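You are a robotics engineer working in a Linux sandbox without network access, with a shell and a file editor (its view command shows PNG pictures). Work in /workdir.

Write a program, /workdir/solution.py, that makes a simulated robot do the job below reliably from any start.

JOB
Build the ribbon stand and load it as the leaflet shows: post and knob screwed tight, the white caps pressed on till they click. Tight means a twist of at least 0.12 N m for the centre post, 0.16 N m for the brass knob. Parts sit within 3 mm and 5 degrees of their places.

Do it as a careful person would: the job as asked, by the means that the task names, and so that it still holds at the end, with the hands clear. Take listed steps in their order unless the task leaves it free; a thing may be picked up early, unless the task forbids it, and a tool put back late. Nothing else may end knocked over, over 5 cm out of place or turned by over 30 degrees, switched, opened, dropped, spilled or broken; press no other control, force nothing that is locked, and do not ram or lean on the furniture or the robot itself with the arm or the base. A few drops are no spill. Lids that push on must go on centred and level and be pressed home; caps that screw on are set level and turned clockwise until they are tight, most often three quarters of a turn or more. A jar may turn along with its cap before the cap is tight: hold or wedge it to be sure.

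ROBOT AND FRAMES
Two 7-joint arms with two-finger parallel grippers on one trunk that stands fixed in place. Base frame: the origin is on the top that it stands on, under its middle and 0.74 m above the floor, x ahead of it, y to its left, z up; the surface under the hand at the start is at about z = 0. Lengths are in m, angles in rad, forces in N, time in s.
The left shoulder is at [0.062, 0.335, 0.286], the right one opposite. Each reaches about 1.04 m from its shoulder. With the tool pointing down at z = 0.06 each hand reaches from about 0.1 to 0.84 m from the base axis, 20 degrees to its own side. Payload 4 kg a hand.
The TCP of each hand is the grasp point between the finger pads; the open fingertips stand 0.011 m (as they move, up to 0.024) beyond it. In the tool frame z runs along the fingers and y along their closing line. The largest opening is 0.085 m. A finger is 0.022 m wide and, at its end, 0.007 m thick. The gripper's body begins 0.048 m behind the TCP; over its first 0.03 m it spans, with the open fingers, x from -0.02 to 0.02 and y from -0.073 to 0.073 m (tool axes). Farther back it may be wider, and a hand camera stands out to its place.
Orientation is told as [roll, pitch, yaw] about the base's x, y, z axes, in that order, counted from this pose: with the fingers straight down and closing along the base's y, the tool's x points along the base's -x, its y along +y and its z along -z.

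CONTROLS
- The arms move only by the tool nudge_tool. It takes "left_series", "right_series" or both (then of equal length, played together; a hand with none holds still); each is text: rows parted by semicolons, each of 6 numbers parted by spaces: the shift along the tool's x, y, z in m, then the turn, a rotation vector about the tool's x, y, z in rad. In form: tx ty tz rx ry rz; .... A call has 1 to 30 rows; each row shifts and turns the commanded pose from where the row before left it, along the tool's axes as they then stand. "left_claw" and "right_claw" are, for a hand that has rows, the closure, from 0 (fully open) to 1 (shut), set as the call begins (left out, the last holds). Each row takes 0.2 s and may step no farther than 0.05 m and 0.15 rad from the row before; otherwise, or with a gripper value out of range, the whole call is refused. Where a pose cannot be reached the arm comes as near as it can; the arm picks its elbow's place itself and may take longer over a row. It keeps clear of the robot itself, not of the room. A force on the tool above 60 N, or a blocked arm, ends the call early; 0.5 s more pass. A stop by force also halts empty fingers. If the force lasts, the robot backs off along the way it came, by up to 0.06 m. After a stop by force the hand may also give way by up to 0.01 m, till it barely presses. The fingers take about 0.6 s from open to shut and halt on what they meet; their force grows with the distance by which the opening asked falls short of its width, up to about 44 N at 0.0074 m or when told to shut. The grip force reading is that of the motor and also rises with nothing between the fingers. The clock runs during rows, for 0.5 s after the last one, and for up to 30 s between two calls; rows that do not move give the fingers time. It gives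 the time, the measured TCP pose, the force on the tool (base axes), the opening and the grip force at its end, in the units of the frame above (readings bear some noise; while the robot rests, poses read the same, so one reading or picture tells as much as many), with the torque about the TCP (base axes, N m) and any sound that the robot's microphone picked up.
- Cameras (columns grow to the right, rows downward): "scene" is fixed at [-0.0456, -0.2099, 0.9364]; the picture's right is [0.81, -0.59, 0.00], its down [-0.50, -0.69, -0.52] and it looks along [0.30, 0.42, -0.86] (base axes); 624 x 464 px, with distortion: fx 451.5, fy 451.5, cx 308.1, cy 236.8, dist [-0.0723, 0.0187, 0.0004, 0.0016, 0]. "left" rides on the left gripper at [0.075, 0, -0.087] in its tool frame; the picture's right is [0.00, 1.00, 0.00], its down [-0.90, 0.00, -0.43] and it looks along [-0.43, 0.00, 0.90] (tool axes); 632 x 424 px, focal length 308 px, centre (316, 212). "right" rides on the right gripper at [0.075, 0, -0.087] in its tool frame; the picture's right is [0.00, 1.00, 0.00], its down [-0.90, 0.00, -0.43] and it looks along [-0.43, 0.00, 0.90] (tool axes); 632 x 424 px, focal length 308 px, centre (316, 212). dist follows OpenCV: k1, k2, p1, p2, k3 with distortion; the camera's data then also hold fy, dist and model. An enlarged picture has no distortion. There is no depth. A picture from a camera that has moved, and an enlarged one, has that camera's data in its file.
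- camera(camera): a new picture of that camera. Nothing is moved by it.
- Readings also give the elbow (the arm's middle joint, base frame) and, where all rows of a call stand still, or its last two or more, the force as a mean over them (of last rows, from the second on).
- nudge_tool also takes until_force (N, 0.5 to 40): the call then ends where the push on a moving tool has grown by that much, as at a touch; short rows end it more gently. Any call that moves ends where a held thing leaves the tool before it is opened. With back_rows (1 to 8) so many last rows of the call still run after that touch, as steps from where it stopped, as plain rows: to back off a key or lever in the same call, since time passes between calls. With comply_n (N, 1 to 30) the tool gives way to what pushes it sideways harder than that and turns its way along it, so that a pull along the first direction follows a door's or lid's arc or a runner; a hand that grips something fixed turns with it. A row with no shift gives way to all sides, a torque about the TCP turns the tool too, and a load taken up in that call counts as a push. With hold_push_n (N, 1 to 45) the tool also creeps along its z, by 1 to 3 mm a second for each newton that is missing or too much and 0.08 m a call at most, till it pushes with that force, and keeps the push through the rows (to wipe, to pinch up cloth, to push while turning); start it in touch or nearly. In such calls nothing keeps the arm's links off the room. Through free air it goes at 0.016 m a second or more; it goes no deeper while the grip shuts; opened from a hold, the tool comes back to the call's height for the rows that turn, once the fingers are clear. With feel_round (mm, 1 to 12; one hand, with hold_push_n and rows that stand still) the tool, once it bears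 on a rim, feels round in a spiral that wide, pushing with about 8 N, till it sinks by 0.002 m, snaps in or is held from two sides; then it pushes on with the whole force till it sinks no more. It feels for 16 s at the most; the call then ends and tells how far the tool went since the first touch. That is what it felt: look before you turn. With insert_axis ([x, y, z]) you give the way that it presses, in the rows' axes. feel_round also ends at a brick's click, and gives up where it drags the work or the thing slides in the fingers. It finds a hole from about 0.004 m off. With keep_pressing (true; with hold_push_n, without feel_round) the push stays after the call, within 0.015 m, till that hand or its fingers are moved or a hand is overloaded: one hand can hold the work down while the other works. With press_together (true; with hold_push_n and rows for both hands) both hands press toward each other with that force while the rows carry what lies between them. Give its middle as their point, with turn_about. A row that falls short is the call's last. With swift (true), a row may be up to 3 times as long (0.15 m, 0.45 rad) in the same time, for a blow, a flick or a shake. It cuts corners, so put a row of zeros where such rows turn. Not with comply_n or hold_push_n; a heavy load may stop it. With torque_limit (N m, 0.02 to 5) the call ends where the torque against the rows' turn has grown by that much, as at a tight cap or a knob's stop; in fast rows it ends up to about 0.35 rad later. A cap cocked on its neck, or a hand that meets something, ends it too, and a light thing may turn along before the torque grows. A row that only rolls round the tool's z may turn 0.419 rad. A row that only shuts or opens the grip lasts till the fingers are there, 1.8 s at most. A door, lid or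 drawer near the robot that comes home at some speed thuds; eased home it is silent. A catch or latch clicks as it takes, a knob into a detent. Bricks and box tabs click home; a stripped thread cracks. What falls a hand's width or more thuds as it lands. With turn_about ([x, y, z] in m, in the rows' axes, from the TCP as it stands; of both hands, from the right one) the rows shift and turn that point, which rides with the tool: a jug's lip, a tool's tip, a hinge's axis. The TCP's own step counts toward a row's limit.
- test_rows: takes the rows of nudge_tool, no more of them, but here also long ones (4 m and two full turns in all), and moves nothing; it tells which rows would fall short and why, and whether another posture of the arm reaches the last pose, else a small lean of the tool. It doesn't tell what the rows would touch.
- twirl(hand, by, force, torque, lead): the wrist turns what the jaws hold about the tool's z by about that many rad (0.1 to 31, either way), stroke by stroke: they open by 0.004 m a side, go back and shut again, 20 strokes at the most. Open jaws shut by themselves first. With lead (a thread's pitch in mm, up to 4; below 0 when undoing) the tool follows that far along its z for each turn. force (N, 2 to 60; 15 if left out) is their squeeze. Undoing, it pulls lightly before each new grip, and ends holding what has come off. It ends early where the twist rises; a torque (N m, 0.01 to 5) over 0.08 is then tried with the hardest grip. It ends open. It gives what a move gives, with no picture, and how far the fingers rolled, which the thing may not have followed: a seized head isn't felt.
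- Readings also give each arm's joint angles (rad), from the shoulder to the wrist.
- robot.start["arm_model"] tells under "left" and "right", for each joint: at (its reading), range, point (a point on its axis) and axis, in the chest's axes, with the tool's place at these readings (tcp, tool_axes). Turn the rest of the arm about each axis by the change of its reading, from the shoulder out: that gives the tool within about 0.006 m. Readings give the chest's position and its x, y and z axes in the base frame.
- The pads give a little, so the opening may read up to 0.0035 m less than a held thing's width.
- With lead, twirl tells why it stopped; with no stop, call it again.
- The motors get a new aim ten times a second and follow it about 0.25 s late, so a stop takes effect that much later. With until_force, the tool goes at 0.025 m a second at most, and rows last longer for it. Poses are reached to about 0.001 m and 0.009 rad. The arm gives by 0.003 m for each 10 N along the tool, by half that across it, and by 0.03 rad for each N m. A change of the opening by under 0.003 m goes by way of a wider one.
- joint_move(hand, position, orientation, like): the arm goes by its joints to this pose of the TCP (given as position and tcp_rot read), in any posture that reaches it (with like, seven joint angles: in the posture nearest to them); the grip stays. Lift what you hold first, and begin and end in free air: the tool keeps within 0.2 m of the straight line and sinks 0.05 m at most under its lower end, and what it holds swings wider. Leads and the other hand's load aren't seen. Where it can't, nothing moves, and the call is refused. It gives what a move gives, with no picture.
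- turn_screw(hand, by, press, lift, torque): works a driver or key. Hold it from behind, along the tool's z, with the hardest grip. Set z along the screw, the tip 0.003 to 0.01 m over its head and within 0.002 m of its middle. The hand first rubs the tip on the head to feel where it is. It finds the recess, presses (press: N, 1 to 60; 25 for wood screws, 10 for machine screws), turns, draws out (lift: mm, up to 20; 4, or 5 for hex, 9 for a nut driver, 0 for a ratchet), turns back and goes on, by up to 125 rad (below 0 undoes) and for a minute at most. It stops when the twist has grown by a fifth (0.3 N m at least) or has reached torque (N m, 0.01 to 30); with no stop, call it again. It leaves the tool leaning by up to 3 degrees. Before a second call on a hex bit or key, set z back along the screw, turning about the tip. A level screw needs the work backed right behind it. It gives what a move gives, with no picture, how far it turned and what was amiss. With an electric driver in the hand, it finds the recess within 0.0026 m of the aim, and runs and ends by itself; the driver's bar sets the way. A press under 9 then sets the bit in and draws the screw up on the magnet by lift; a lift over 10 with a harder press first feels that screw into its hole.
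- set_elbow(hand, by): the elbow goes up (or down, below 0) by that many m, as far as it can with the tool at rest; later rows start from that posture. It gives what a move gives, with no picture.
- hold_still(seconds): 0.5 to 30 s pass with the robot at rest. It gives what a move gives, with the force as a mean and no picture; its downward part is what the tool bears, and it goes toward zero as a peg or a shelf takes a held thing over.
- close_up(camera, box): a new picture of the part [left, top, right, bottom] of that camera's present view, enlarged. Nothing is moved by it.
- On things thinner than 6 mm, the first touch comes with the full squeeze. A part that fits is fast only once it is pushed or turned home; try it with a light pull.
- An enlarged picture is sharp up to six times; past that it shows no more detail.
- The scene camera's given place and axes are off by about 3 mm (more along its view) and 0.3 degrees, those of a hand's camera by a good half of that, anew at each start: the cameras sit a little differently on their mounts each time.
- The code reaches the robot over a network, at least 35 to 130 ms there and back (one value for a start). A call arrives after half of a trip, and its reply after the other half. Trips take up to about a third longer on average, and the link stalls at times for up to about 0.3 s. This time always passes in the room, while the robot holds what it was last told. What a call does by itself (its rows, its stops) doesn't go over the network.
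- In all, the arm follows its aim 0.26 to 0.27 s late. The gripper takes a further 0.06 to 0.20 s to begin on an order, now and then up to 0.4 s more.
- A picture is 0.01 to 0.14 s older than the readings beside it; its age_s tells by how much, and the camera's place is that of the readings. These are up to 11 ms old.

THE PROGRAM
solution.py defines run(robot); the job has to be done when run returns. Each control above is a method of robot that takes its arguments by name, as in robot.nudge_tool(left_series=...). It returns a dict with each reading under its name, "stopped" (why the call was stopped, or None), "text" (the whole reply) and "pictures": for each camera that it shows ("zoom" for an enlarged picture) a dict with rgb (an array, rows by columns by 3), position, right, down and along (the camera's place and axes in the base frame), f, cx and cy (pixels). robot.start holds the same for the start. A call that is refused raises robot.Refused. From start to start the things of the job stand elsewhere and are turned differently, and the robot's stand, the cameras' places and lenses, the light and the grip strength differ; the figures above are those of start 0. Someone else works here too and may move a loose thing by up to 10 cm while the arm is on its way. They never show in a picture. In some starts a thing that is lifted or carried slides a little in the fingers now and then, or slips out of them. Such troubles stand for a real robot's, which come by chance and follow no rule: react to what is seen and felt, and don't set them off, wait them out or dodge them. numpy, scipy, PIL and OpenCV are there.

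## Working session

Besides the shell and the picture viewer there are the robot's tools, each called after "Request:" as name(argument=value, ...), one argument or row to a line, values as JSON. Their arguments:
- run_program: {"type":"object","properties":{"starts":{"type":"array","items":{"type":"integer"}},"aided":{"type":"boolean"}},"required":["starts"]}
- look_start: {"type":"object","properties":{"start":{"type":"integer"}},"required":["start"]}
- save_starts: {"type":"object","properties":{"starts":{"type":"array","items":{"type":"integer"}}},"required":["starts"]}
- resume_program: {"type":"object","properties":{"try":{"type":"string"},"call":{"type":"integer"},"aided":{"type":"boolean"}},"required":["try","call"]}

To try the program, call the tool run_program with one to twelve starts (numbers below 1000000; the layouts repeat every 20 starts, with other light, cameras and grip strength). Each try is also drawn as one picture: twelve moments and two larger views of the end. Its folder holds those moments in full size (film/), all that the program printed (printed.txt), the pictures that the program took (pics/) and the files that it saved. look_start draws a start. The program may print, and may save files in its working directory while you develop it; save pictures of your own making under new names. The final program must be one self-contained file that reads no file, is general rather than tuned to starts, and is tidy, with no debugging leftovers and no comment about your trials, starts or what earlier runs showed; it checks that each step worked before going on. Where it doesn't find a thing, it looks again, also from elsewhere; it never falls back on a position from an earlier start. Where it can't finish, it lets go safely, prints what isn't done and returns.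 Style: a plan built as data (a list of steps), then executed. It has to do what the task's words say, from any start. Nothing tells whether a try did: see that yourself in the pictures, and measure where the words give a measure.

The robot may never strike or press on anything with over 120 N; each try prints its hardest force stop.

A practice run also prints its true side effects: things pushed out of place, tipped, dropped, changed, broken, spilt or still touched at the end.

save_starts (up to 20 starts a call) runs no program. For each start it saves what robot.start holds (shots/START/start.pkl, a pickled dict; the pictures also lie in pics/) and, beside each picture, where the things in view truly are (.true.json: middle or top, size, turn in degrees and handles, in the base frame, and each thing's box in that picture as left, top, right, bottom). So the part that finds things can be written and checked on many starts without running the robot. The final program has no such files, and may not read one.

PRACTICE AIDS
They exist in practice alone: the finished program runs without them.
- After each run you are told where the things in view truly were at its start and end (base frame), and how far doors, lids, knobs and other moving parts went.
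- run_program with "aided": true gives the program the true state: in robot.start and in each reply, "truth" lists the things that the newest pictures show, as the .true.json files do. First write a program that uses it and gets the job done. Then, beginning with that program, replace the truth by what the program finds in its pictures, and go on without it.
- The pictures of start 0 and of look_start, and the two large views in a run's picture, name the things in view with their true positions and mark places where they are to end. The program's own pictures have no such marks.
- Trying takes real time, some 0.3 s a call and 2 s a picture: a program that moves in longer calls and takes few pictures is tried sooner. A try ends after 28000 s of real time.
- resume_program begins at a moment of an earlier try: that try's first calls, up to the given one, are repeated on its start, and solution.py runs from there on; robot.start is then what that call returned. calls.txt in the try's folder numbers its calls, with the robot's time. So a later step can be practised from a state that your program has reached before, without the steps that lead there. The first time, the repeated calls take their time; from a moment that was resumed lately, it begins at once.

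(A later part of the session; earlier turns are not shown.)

View /workdir/tmp/sc0.png

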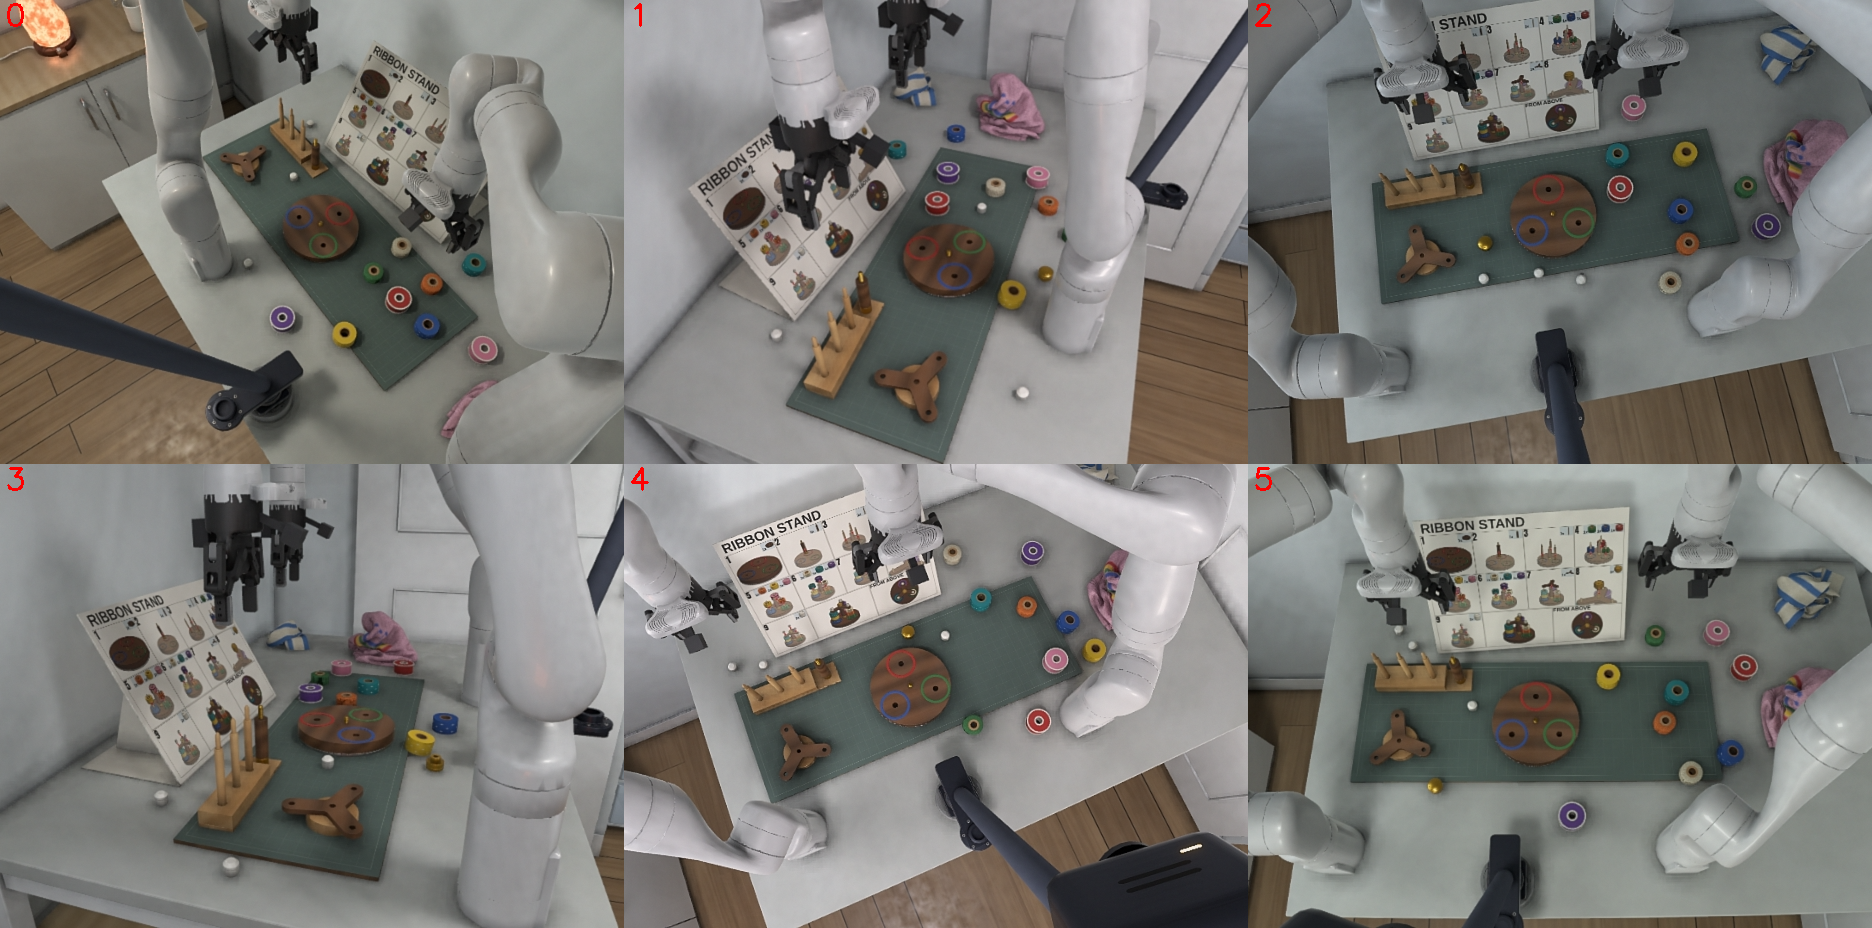

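View /workdir/tmp/sc1.png

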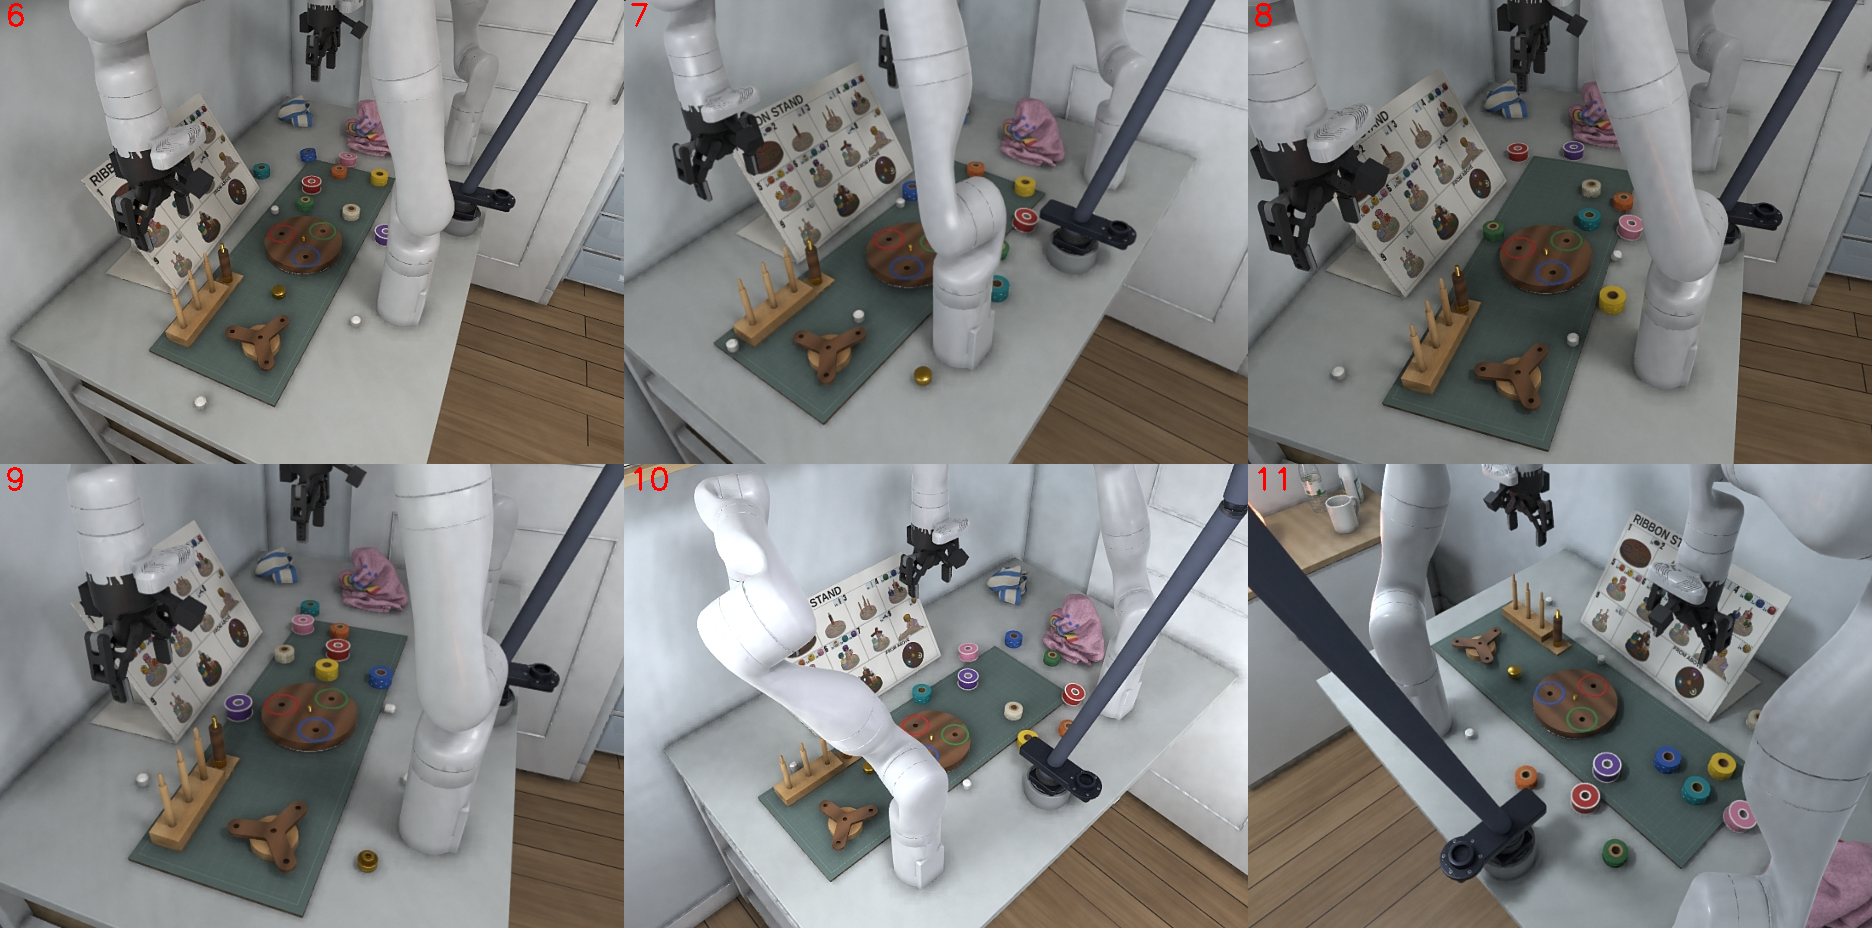

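View /workdir/tmp/sc2.png

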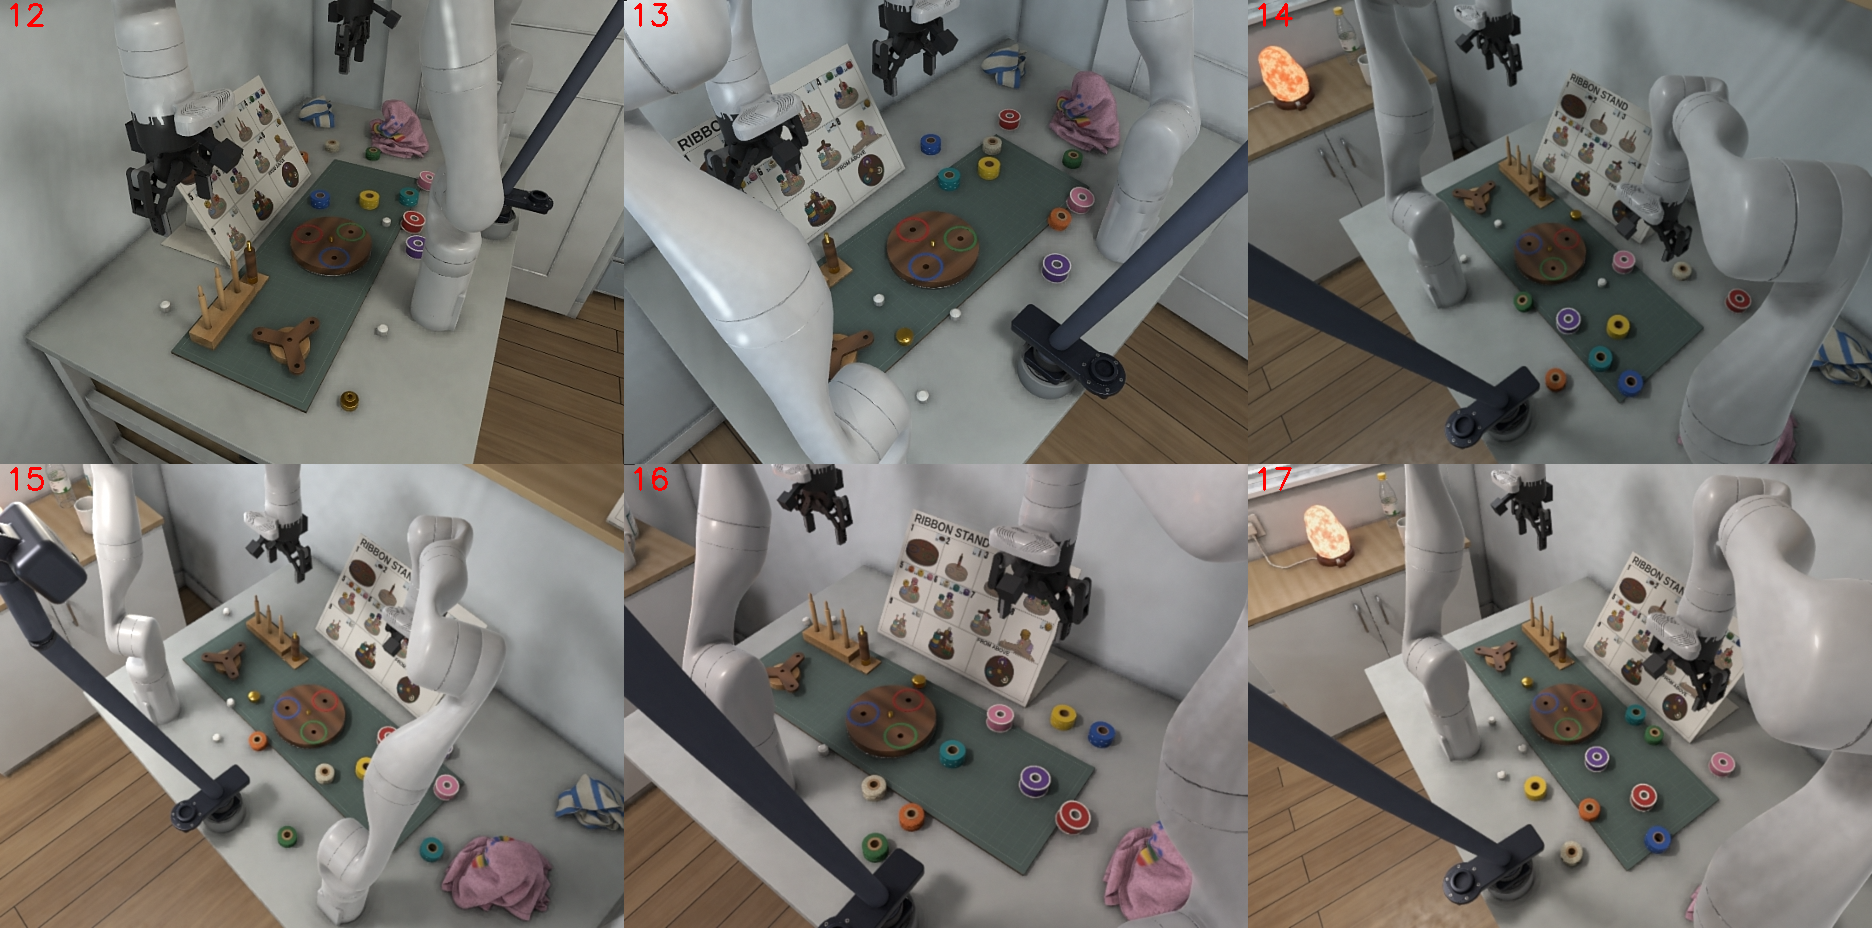

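View /workdir/tmp/sc3.png

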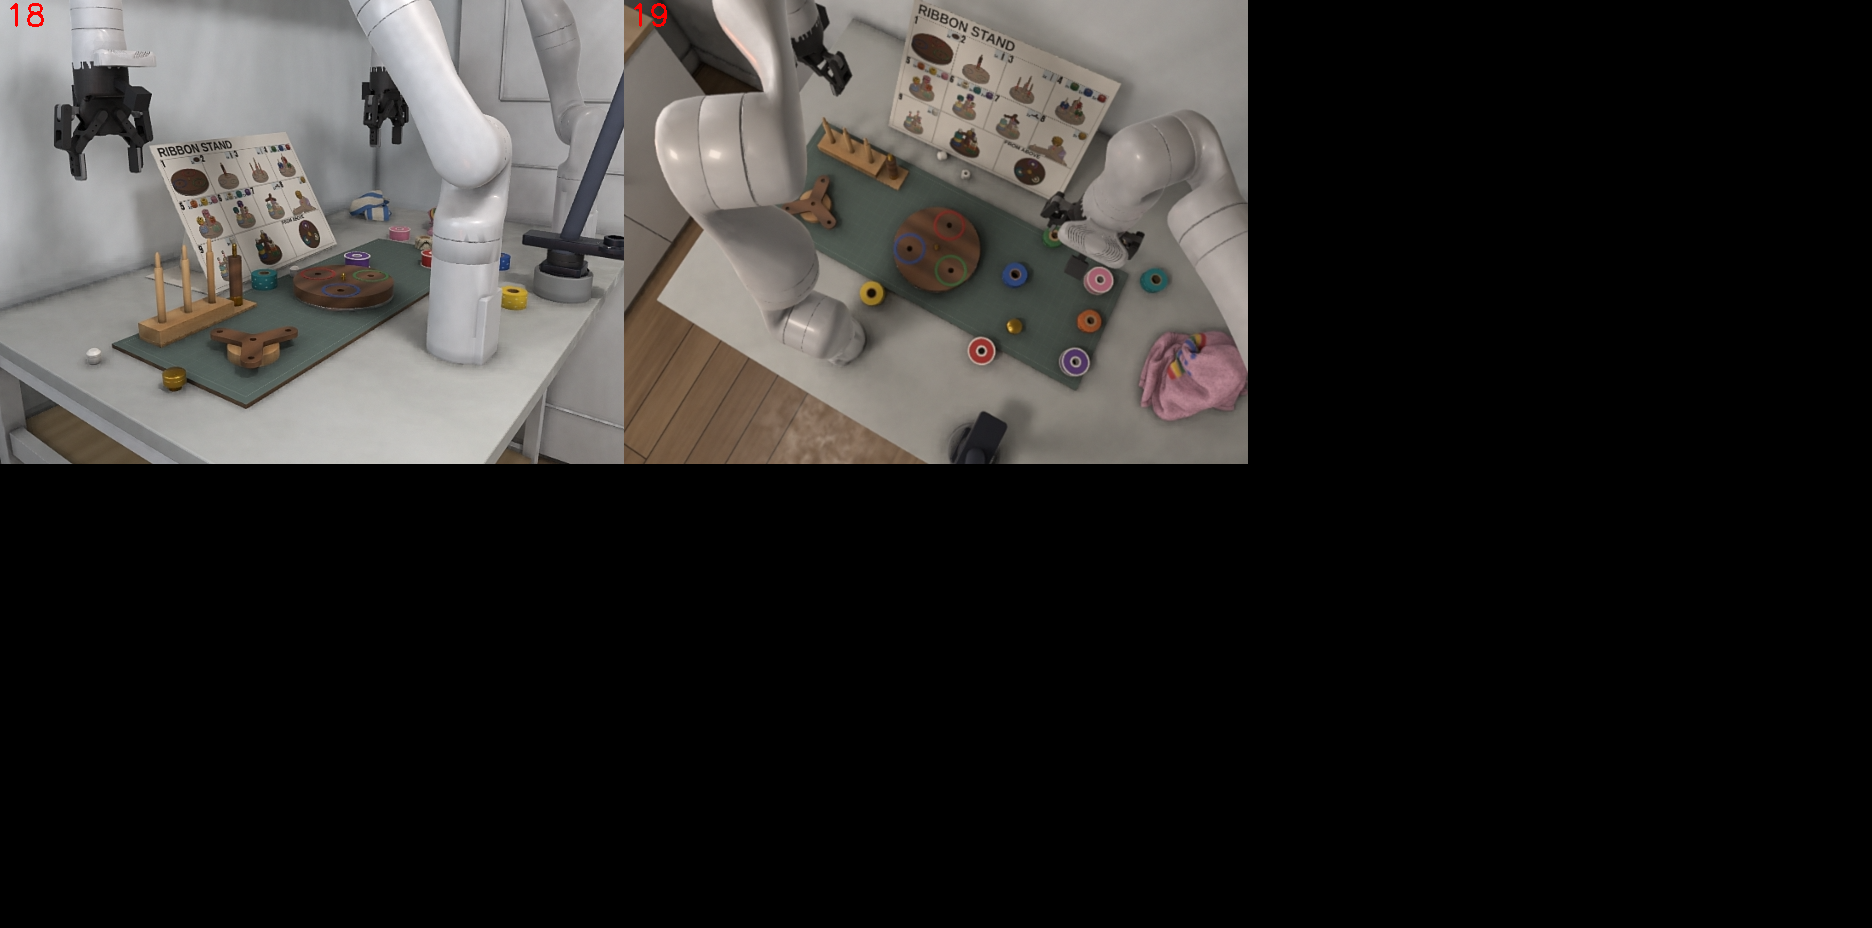

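```bash
cd /workdir; cat > solution.py <<'E'
import numpy as np, time
def run(robot):
    print(robot.start.get('truth'))
    for box in ([165,35,395,200],[170,60,280,135],[275,55,385,130],[175,100,285,175],[275,95,385,170],[225,140,305,195],[300,135,380,195],[325,55,385,100],[180,105,240,150],[228,103,288,148]):
        t=time.time()
        r=robot.close_up(camera='scene',box=box)
        print(time.time()-t, r['text'], {k:(v if k!='rgb' else v.shape) for k,v in r['pictures']['zoom'].items()}, list(r.keys()))
    r=robot.nudge_tool(left_series='0 0 -0.02 0 0 0')
    print(r['text'], list(r.keys()), list(r['pictures']))
E
```

```text
(no output)
```

Request:
run_program(
  starts=[5],
  aided=true,
)

```text
start 5: the program ran to its end; ended at 1 s after 11 calls; force stops 0; side effects: none; picture: runs/003_start5/film.png
truly, at the start (base frame, m): stand peg middle [0.42, 0.27, 0.076], turned -90.0 degrees; stand peg middle [0.42, 0.22, 0.076], turned -90.0 degrees; stand peg middle [0.42, 0.17, 0.076], turned -90.0 degrees; ribbon spool middle [0.445, -0.506, 0.013], turned 62.0 degrees; ribbon spool middle [0.533, -0.456, 0.013], turned 26.0 degrees; ribbon spool middle [0.122, -0.122, 0.013], turned -107.0 degrees; tape roll middle [0.249, -0.449, 0.017], turned 104.0 degrees; tape roll middle [0.422, -0.205, 0.02], turned 140.0 degrees; tape roll middle [0.383, -0.349, 0.02], turned 76.0 degrees; twine bobbin middle [0.526, -0.316, 0.013], turned -166.0 degrees; twine bobbin middle [0.315, -0.318, 0.02], turned 89.0 degrees; twine bobbin middle [0.206, -0.362, 0.02], turned -138.0 degrees; top plate middle [0.289, 0.232, 0.027], turned -80.0 degrees; centre post middle [0.42, 0.115, 0.066], turned -90.0 degrees; peg cap middle [0.506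, 0.228, 0.01], turned -10.0 degrees; peg cap middle [0.548, 0.264, 0.01], turned -119.0 degrees
truly, at the end (base frame, m): stand peg middle [0.42, 0.27, 0.076], turned -90.0 degrees; stand peg middle [0.42, 0.22, 0.076], turned -90.0 degrees; stand peg middle [0.42, 0.17, 0.076], turned -90.0 degrees; ribbon spool middle [0.445, -0.506, 0.013], turned 62.0 degrees; ribbon spool middle [0.533, -0.456, 0.013], turned 26.0 degrees; ribbon spool middle [0.122, -0.122, 0.013], turned -107.0 degrees; tape roll middle [0.249, -0.449, 0.017], turned 104.0 degrees; tape roll middle [0.422, -0.205, 0.02], turned 140.0 degrees; tape roll middle [0.383, -0.349, 0.02], turned 76.0 degrees; twine bobbin middle [0.526, -0.316, 0.013], turned -166.0 degrees; twine bobbin middle [0.315, -0.318, 0.02], turned 89.0 degrees; twine bobbin middle [0.206, -0.362, 0.02], turned -138.0 degrees; top plate middle [0.289, 0.232, 0.027], turned -80.0 degrees; centre post middle [0.42, 0.115, 0.066], turned -90.0 degrees; peg cap middle [0.506, 0.228, 0.01], turned -10.0 degrees; peg cap middle [0.548, 0.264, 0.01], turned -119.0 degrees
 of its own', 'truth', 'pictures']
0.6296312808990479 9.95 times; it has an f, cx and cy of its own {'position': array([-0.0779, -0.0911,  1.0702]), 'right': array([-0.0047, -1.    ,  0.    ]), 'down': array([-0.9215,  0.0044, -0.3883]), 'along': array([ 0.3883, -0.0018, -0.9215]), 'f': 5387.6, 'cx': -158.0, 'cy': 1826.9, 'age_s': 0.076, 'rgb': (458, 624, 3)} ['stopped', 'text', '9.95 times; it has an f, cx and cy of its own', 'truth', 'pictures']
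0.678016185760498 9.97 times; it has an f, cx and cy of its own {'position': array([-0.0779, -0.0911,  1.0702]), 'right': array([-0.0047, -1.    ,  0.    ]), 'down': array([-0.9215,  0.0044, -0.3883]), 'along': array([ 0.3883, -0.0018, -0.9215]), 'f': 5397.6, 'cx': 1297.8, 'cy': 1326.7, 'age_s': 0.06, 'rgb': (458, 624, 3)} ['stopped', 'text', '9.97 times; it has an f, cx and cy of its own', 'truth', 'pictures']
0.6276142597198486 10.05 times; it has an f, cx and cy of its own {'position': array([-0.0779, -0.0911,  1.0702]), 'right': array([-0.0047, -1.    ,  0.    ]), 'down': array([-0.9215,  0.0044, -0.3883]), 'along': array([ 0.3883, -0.0018, -0.9215]), 'f': 5438.0, 'cx': 818.4, 'cy': 1353.0, 'age_s': 0.11, 'rgb': (458, 624, 3)} ['stopped', 'text', '10.05 times; it has an f, cx and cy of its own', 'truth', 'pictures']
clock: 1.3
left_position: [0.4349, 0.1486, 0.2996]
left_tcp_rot: [0.0, -0.002, 0.0]
left_contact_force: [-0.2, 0.1, -0.6]
left_moment: [0.0, 0.0, 0.04]
left_gripper_width: 0.0854
left_grip_force: 0.1
left_joint angles: [-0.04, 0.344, -0.679, 1.546, 0.22, 1.328, 2.478]
left_elbow: [0.1977, 0.341, 0.6856]
right_position: [0.4544, -0.2984, 0.3189]
right_tcp_rot: [0.0, 0.0, -0.002]
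right_contact_force: [0.0, -0.3, -0.3]
right_moment: [0.02, 0.02, 0.04]
right_gripper_width: 0.0852
right_grip_force: 0.1
right_joint angles: [-0.792, 0.616, -1.497, 1.552, 0.614, 1.545, 2.431]
right_elbow: [0.2194, -0.5097, 0.6302]
left joints allow a turn about the tool's z of: [1.396, -5.934]
chest position: [0.0002, -0.0, 0.2857]
chest axes: [[1.0, 0.0, 0.0], [0.0, 1.0, 0.0], [0.0, 0.0, 1.0]] ['stopped', 'text', 'clock', 'left_position', 'left_tcp_rot', 'left_contact_force', 'left_moment', 'left_gripper_width', 'left_grip_force', 'left_joint angles', 'left_elbow', 'right_position', 'right_tcp_rot', 'right_contact_force', 'right_moment', 'right_gripper_width', 'right_grip_force', 'right_joint angles', 'right_elbow', "left joints allow a turn about the tool's z of", 'chest position', 'chest axes', 'truth', 'pictures'] []
```

```bash
cd /workdir; ls -R runs/003_start5; cat runs/003_start5/calls.txt; head -c 1500 runs/003_start5/printed.txt
```

```text
runs/003_start5:
calls.txt
film
film.png
pics
printed.txt
solution.py

runs/003_start5/film:
00_0s.png
01_0s.png
02_0s.png
03_0s.png
04_0s.png
05_0s.png
06_1s.png
07_1s.png
08_1s.png
09_1s.png
10_1s.png
11_1s.png

runs/003_start5/pics:
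000_left.json
000_left.png
000_right.json
000_right.png
000_scene.json
000_scene.png
001_zoom.json
001_zoom.png
002_zoom.json
002_zoom.png
003_zoom.json
003_zoom.png
004_zoom.json
004_zoom.png
005_zoom.json
005_zoom.png
006_zoom.json
006_zoom.png
007_zoom.json
007_zoom.png
008_zoom.json
008_zoom.png
009_zoom.json
009_zoom.png
010_zoom.json
010_zoom.png
1 0.1 s close_up
2 0.1 s close_up
3 0.1 s close_up
4 0.2 s close_up
5 0.2 s close_up
6 0.3 s close_up
7 0.3 s close_up
8 0.4 s close_up
9 0.4 s close_up
10 0.5 s close_up
11 1.3 s nudge_tool
[{'name': 'stand peg', 'centre': [0.42, 0.27, 0.076], 'size': [0.012, 0.012, 0.126], 'yaw': -90.0, 'tilt': 0, 'foot_top_z': [0.013, 0.139]}, {'name': 'stand peg', 'centre': [0.42, 0.22, 0.076], 'size': [0.012, 0.012, 0.126], 'yaw': -90.0, 'tilt': 0, 'foot_top_z': [0.013, 0.139]}, {'name': 'stand peg', 'centre': [0.42, 0.17, 0.076], 'size': [0.012, 0.012, 0.126], 'yaw': -90.0, 'tilt': 0, 'foot_top_z': [0.013, 0.139]}, {'name': 'ribbon spool', 'centre': [0.445, -0.506, 0.013], 'size': [0.054, 0.051, 0.026], 'yaw': 62.0, 'tilt': 0, 'foot_top_z': [0.0, 0.026]}, {'name': 'ribbon spool', 'centre': [0.533, -0.456, 0.013], 'size': [0.054, 0.051, 0.026], 'yaw': 26.0, 'tilt': 0, 'foot_top_z': [0.0, 0.026]}, {'name': 'ribbon spool', 'centre': [0.122, -0.122, 0.013], 'size': [0.054, 0.051, 0.026], 'yaw': -107.0, 'tilt': 0, 'foot_top_z': [0.0, 0.026]}, {'name': 'tape roll', 'centre': [0.249, -0.449, 0.017], 'size': [0.048, 0.046, 0.026], 'yaw': 104.0, 'tilt': 10, 'foot_top_z': [-0.001, 0.035]}, {'name': 'tape roll', 'centre': [0.422, -0.205, 0.02], 'size': [0.048, 0.046, 0.026], 'yaw': 140.0, 'tilt': 0, 'foot_top_z': [0.007, 0.033]}, {'name': 'tape roll', 'centre': [0.383, -0.349, 0.02], 'size': [0.048, 0.046, 0.026], 'yaw': 76.0, 'tilt': 0, 'foot_top_z':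 [0.007, 0.033]}, {'name': 'twine bobbin', 'centre': [0.526, -0.316, 0.013], 'size': [0.044, 0.041, 0.026], 'yaw': -166.0, 'tilt': 0, 'foot_top_z': [0.0, 0.026]}, {'name': 'twine bobbin', 'centre': [0.315, -0.318, 0.02], 'size': [0.044, 0
```

```bash
cd /workdir; cat > tmp/mont.py <<'E'
import sys, numpy as np, cv2
# usage: mont.py out cols scale files...
out,cols,scale=sys.argv[1],int(sys.argv[2]),float(sys.argv[3])
ims=[]
for f in sys.argv[4:]:
    im=cv2.imread(f); im=cv2.resize(im,None,fx=scale,fy=scale,interpolation=cv2.INTER_AREA if scale<1 else cv2.INTER_CUBIC)
    cv2.putText(im,f.split('/')[-1][:-4],(3,14),0,0.45,(255,0,255),1); ims.append(im)
H=max(i.shape[0] for i in ims);W=max(i.shape[1] for i in ims)
rows=(len(ims)+cols-1)//cols
M=np.zeros((rows*H,cols*W,3),np.uint8)
for k,i in enumerate(ims): M[k//cols*H:k//cols*H+i.shape[0],k%cols*W:k%cols*W+i.shape[1]]=i
cv2.imwrite(out,M)
E
cd runs/003_start5/pics; python3 /workdir/tmp/mont.py /workdir/tmp/m.png 3 1 00[2-9]_zoom.png 010_zoom.png
```

```text
(no output)
```

View /workdir/tmp/m.png

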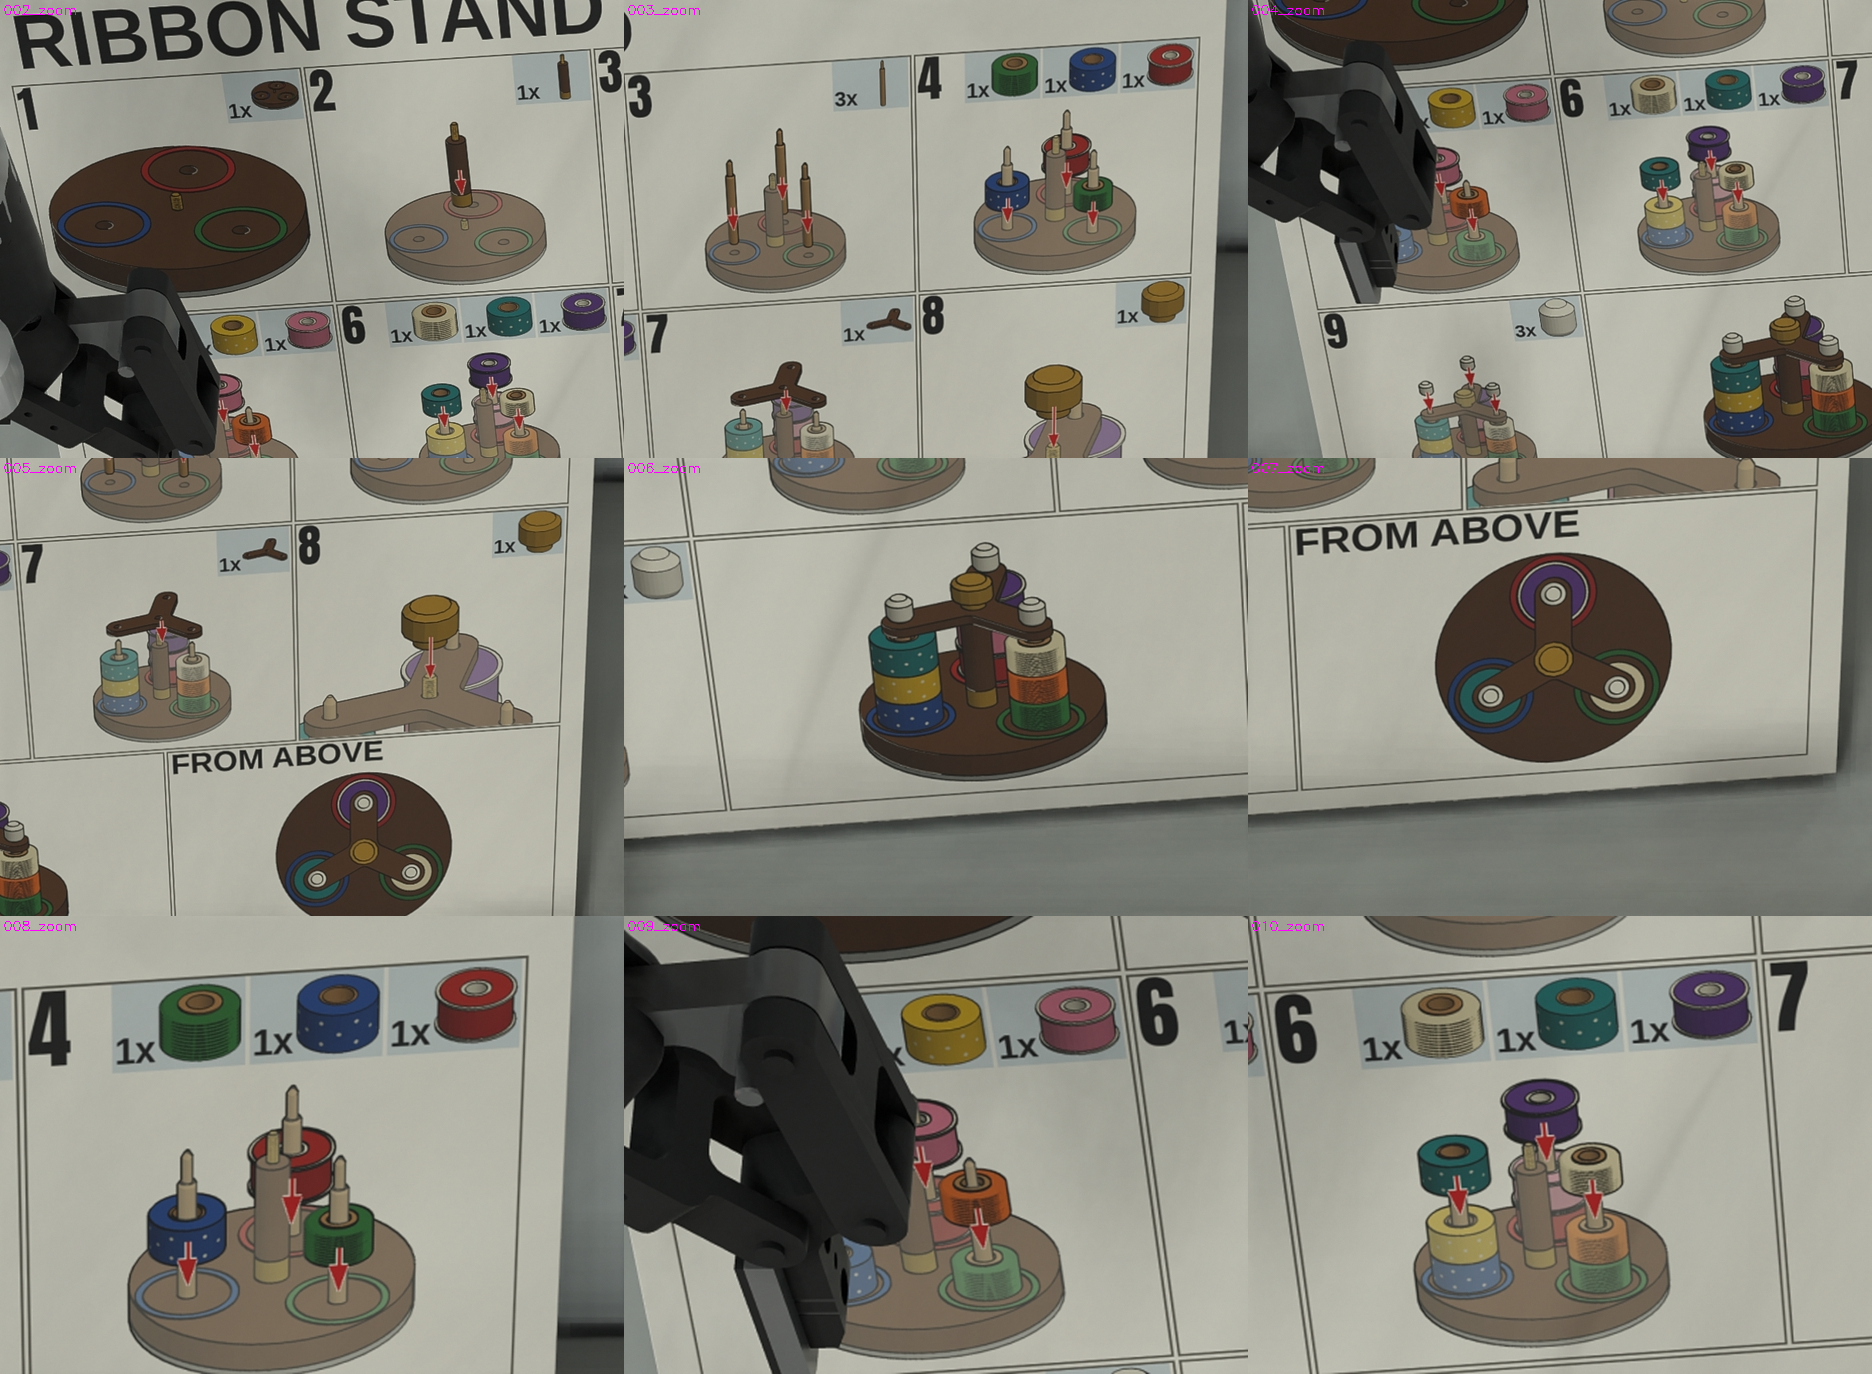

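```bash
cd /workdir; cat > tmp/leaf.py <<'E'
import pickle, json, numpy as np, cv2
def proj(p,X):
    d=X-p['position']; x=d@p['right']/(d@p['along']); y=d@p['down']/(d@p['along'])
    if 'dist' in p:
        k1,k2,p1,p2,k3=p['dist']; r2=x*x+y*y; s=1+k1*r2+k2*r2*r2
        x,y=x*s+2*p1*x*y+p2*(r2+2*x*x), y*s+p1*(r2+2*y*y)+2*p2*x*y
    return np.stack([x*p['f']+p['cx'],y*p['f']+p['cy']],-1)
def ray(p,u,v):
    K=np.array([[p['f'],0,p['cx']],[0,p['f'],p['cy']],[0,0,1]])
    x,y=cv2.undistortPoints(np.array([[[u,v]]],float),K,np.array(p.get('dist',np.zeros(5))))[0,0]
    d=p['along']+x*p['right']+y*p['down']; return d/np.linalg.norm(d)
S=[pickle.load(open(f'shots/{i}/start.pkl','rb')) for i in range(20)]
off=[np.array([t for t in json.load(open(f'shots/{i}/pics/000_scene.true.json'))['things'] if t['name']=='centre post'][0]['centre'])*[1,1,0] for i in range(20)]
def tri(obs):
    A=np.zeros((3,3));b=np.zeros(3)
    for i,u,v in obs:
        p=S[i]['pictures']['scene']; d=ray(p,u,v); M=np.eye(3)-np.outer(d,d); A+=M; b+=M@(p['position']-off[i])
    return np.linalg.solve(A,b)
TL=tri([(3,77,612-464),(16,915-624,510-464),(4,713-624,543-464),(11,1632-1248,508-464)])
BL=tri([(3,181,786-464),(16,877-624,631-464),(4,779-624,657-464),(2,1411-1248,160)])
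BR=tri([(16,1027-624,706-464),(4,940-624,594-464),(13,904-624,170),(11,1712-1248,721-464)])
print(TL,BL,BR)
ims=[]
u,v=np.meshgrid(np.linspace(0,1,370),np.linspace(0,1,280))
for i in range(20):
    X=TL+off[i]+u[...,None]*(BR-BL)+v[...,None]*(BL-TL)
    q=proj(S[i]['pictures']['scene'],X).astype(np.float32)
    ims.append(cv2.remap(S[i]['pictures']['scene']['rgb'],q[...,0],q[...,1],cv2.INTER_CUBIC))
cv2.imwrite('tmp/m.png',np.vstack([np.hstack(ims[k:k+5]) for k in range(0,20,5)])[...,::-1])
E
python3 tmp/leaf.py
mkdir -p dev; cat > dev/lib0.py <<'E'
import numpy as np, time, pickle
from scipy.spatial.transform import Rotation as Rot
DOWN=np.diag([-1.,1.,-1.])
def rv(v): return Rot.from_rotvec(v).as_matrix()
def att(yaw,lean=0.): return rv([0,0,yaw])@DOWN@rv([0,lean,0])
class Bot:
    def __init__(s,robot): s.r=robot; s.last=robot.start
    def pose(s,h): return np.array(s.last[h+'_position']), Rot.from_euler('xyz',s.last[h+'_tcp_rot']).as_matrix()@DOWN
    def call(s,name,**k):
        r=getattr(s.r,name)(**k)
        if 'left_position' in r: s.last=r
        return r
    def show(s,h,tag=''):
        r=s.last
        known={'stopped','text','clock','truth','pictures','chest position','chest axes','scene','left','right','arm_model'}
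        extra={k:v for k,v in r.items() if k not in known and not k.startswith(('left_','right_')) and 'allow a turn' not in k}
        print(tag,r['clock'],r[h+'_position'],r[h+'_tcp_rot'],'F',r[h+'_contact_force'],'M',r[h+'_moment'],'w',r[h+'_gripper_width'],r[h+'_grip_force'],'q',r[h+'_joint angles'],r['stopped'] or '',extra or '')
    def move(s,h,p,R=None,claw=None,step=0.045,turn=0.14,still=0,tag='move',**k):
        p0,R0=s.pose(h); p=np.array(p,float); R=R0 if R is None else R
        w=Rot.from_matrix(R0.T@R).as_rotvec()
        n=max(1,int(np.ceil(max(np.linalg.norm(p-p0)/step,np.linalg.norm(w)/turn))))
        rows=[np.r_[(R0@rv(w*i/n)).T@(p-p0)/n,w/n] for i in range(n)]+[np.zeros(6)]*still
        for i in range(0,len(rows),30):
            a={h+'_series':';'.join(' '.join('%.5f'%x for x in r) for r in rows[i:i+30])}
            if claw is not None: a[h+'_claw']=claw
            r=s.call('nudge_tool',**a,**k)
            if r['stopped']: break
        p1,R1=s.pose(h)
        s.show(h,'%s err %s %s'%(tag,np.round((p1-p)*1000,1),np.round(Rot.from_matrix(R1@R.T).as_rotvec()*1000)))
        return r
    def rel(s,h,d,**k): return s.move(h,s.pose(h)[0]+d,**k)
    def claw(s,h,c,n=1):
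        r=s.call('nudge_tool',**{h+'_series':';'.join(['0 0 0 0 0 0']*n),h+'_claw':c}); s.show(h,'claw %.3f'%c); return r
    def cam(s,c): return s.call('camera',camera=c)['pictures'][c]
    def zoom(s,c,X,half):
        if c=='scene':
            k=s.scene; d=np.array(X)-k['position']; z=d@k['along']; x,y=d@k['right']/z,d@k['down']/z
            g=1+k['dist'][0]*(x*x+y*y); u,v,f=k['cx']+k['f']*x*g,k['cy']+k['f']*y*g,k['f']
        else:
            p,R=s.pose(c); d=R.T@(np.array(X)-p)-[0.075,0,-0.087]; z=d@[-0.43,0,0.903]
            u,v,f=316+308*d[1]/z,212+308*(d@[-0.903,0,-0.43])/z,308
        r=half*f/z
        return s.call('close_up',camera=c,box=[int(max(0,u-r*1.4)),int(max(0,v-r)),int(min(620,u+r*1.4)),int(min(422,v+r))])['pictures']['zoom']
E
cat > dev/t1.py <<'E'
def run(robot):
    b=Bot(robot); h='left'; b.show(h); t=time.time()
    for c in np.arange(0.1,1.01,0.1): b.claw(h,c)
    b.claw(h,0)
    b.move('right',[0.35,-0.3,0.3])
    base=np.array([0.32,0.15,0.03])
    for yaw in (0.8,1.57,2.35,3.14,3.9,4.71):
        R=att(-yaw); p=base+[0,0,0.14]+R@[-0.02,0,0]
        r=b.move(h,p,R); print({k:v for k,v in r.items() if 'allow' in k}); b.move(h,p,R); b.move(h,p,R)
        b.cam(h); b.zoom(h,base,0.025)
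    print(time.time()-t)
    R=att(-3.14)
    b.move(h,[0.32,0.15,0.25],R)
    b.move(h,[0.22,0.432,0.2],R); b.cam(h); b.zoom(h,[0.28,0.432,0.03],0.08)
    b.move(h,[0.48,0.39,0.2],R); b.cam(h); b.zoom(h,[0.529,0.39,0.01],0.03);b.zoom(h,[0.42,0.37,0.09],0.05);b.zoom(h,[0.42,0.315,0.07],0.05)
    b.scene=robot.start['scene']
    b.move(h,[0.48,0.55,0.3],R)
    b.zoom('scene',[0.42,0.315,0.07],0.055);b.zoom('scene',[0.42,0.47,0.08],0.055);b.zoom('scene',[0.16,0.41,0.01],0.05);b.zoom('scene',[0.177,0.066,0.01],0.05);b.zoom('scene',base,0.1)
    print(time.time()-t)
E
cat dev/lib0.py dev/t1.py > solution.py; python3 -c "
import pickle
for i in range(20):
    s=pickle.load(open(f'shots/{i}/start.pkl','rb')); print(i,s['left_joint angles'],s['right_joint angles'])"
```

```text
[0.26993288 0.07068687 0.2539084 ] [0.10428965 0.09553454 0.00117138] [ 0.14751903 -0.34571823 -0.06013932]
0 [0.286, 0.22, 0.867, 1.716, -0.175, 1.286, -2.524] [0.815, 0.396, 0.0, 1.475, 0.0, 1.272, 2.325]
1 [0.239, 0.22, 0.744, 1.628, -0.152, 1.353, -2.616] [0.806, 0.644, 0.009, 0.906, -0.005, 1.592, 2.342]
2 [0.112, 0.363, -0.559, 1.445, 0.192, 1.388, 2.466] [-0.283, 0.279, -0.857, 1.555, 0.213, 1.405, 2.55]
3 [-0.068, 0.304, -0.62, 1.653, 0.183, 1.244, 2.553] [-0.443, 0.534, -1.028, 1.552, 0.468, 1.319, 2.499]
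4 [-0.806, 0.51, -1.286, 1.686, 0.504, 1.33, 2.571] [0.73, 0.278, -0.019, 1.379, 0.005, 1.487, 2.393]
5 [-0.037, 0.36, -0.674, 1.593, 0.232, 1.269, 2.468] [-0.792, 0.616, -1.499, 1.552, 0.614, 1.545, 2.433]
6 [-0.337, 0.271, 0.38, 1.609, -0.103, 1.283, -2.407] [0.826, 0.351, 0.03, 1.33, -0.01, 1.461, 2.346]
7 [0.298, 0.295, 0.799, 1.723, -0.225, 1.216, -2.585] [0.895, 0.442, 0.023, 1.225, -0.01, 1.475, 2.269]
8 [0.117, 0.398, 0.852, 1.395, -0.298, 1.482, -2.419] [0.873, 0.408, 0.03, 1.234, -0.012, 1.497, 2.295]
9 [0.182, 0.255, 0.565, 1.716, -0.145, 1.213, -2.721] [0.702, 0.309, -0.075, 1.471, 0.023, 1.363, 2.363]
10 [1.747, -0.456, 1.381, 1.677, 0.447, 1.557, 2.747] [0.838, 0.349, 0.049, 1.278, -0.016, 1.515, 2.349]
11 [0.564, 0.333, 1.093, 1.782, -0.314, 1.216, -2.525] [0.71, 0.344, -0.079, 1.548, 0.026, 1.25, 2.349]
12 [-0.504, 0.278, 0.243, 1.48, -0.066, 1.391, -2.391] [0.86, 0.375, 0.052, 1.262, -0.019, 1.504, 2.33]
13 [-0.182, 0.269, -0.703, 1.655, 0.18, 1.285, 2.587] [0.028, 0.38, -0.675, 1.459, 0.237, 1.386, 2.429]
14 [-0.199, 0.204, 0.445, 1.48, -0.087, 1.477, -2.498] [0.829, 0.426, -0.007, 1.48, 0.003, 1.234, 2.306]
15 [-0.634, 0.321, -1.253, 1.588, 0.305, 1.456, 2.501] [0.04, 0.368, -0.637, 1.485, 0.22, 1.36, 2.45]
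16 [-0.066, 0.438, 0.637, 1.484, -0.264, 1.309, -2.412] [0.836, 0.363, 0.03, 1.299, -0.012, 1.477, 2.334]
17 [-0.187, 0.304, 0.52, 1.477, -0.152, 1.4, -2.428] [0.829, 0.375, 0.019, 1.381, -0.009, 1.384, 2.33]
18 [-0.173, 0.555, 0.597, 1.353, -0.311, 1.328, -2.368] [0.775, 0.394, -0.045, 1.515, 0.019, 1.23, 2.318]
19 [-0.122, 0.208, 0.513, 1.543, -0.103, 1.419, -2.499] [0.845, 0.412, 0.003, 1.381, -0.002, 1.349, 2.3]
```

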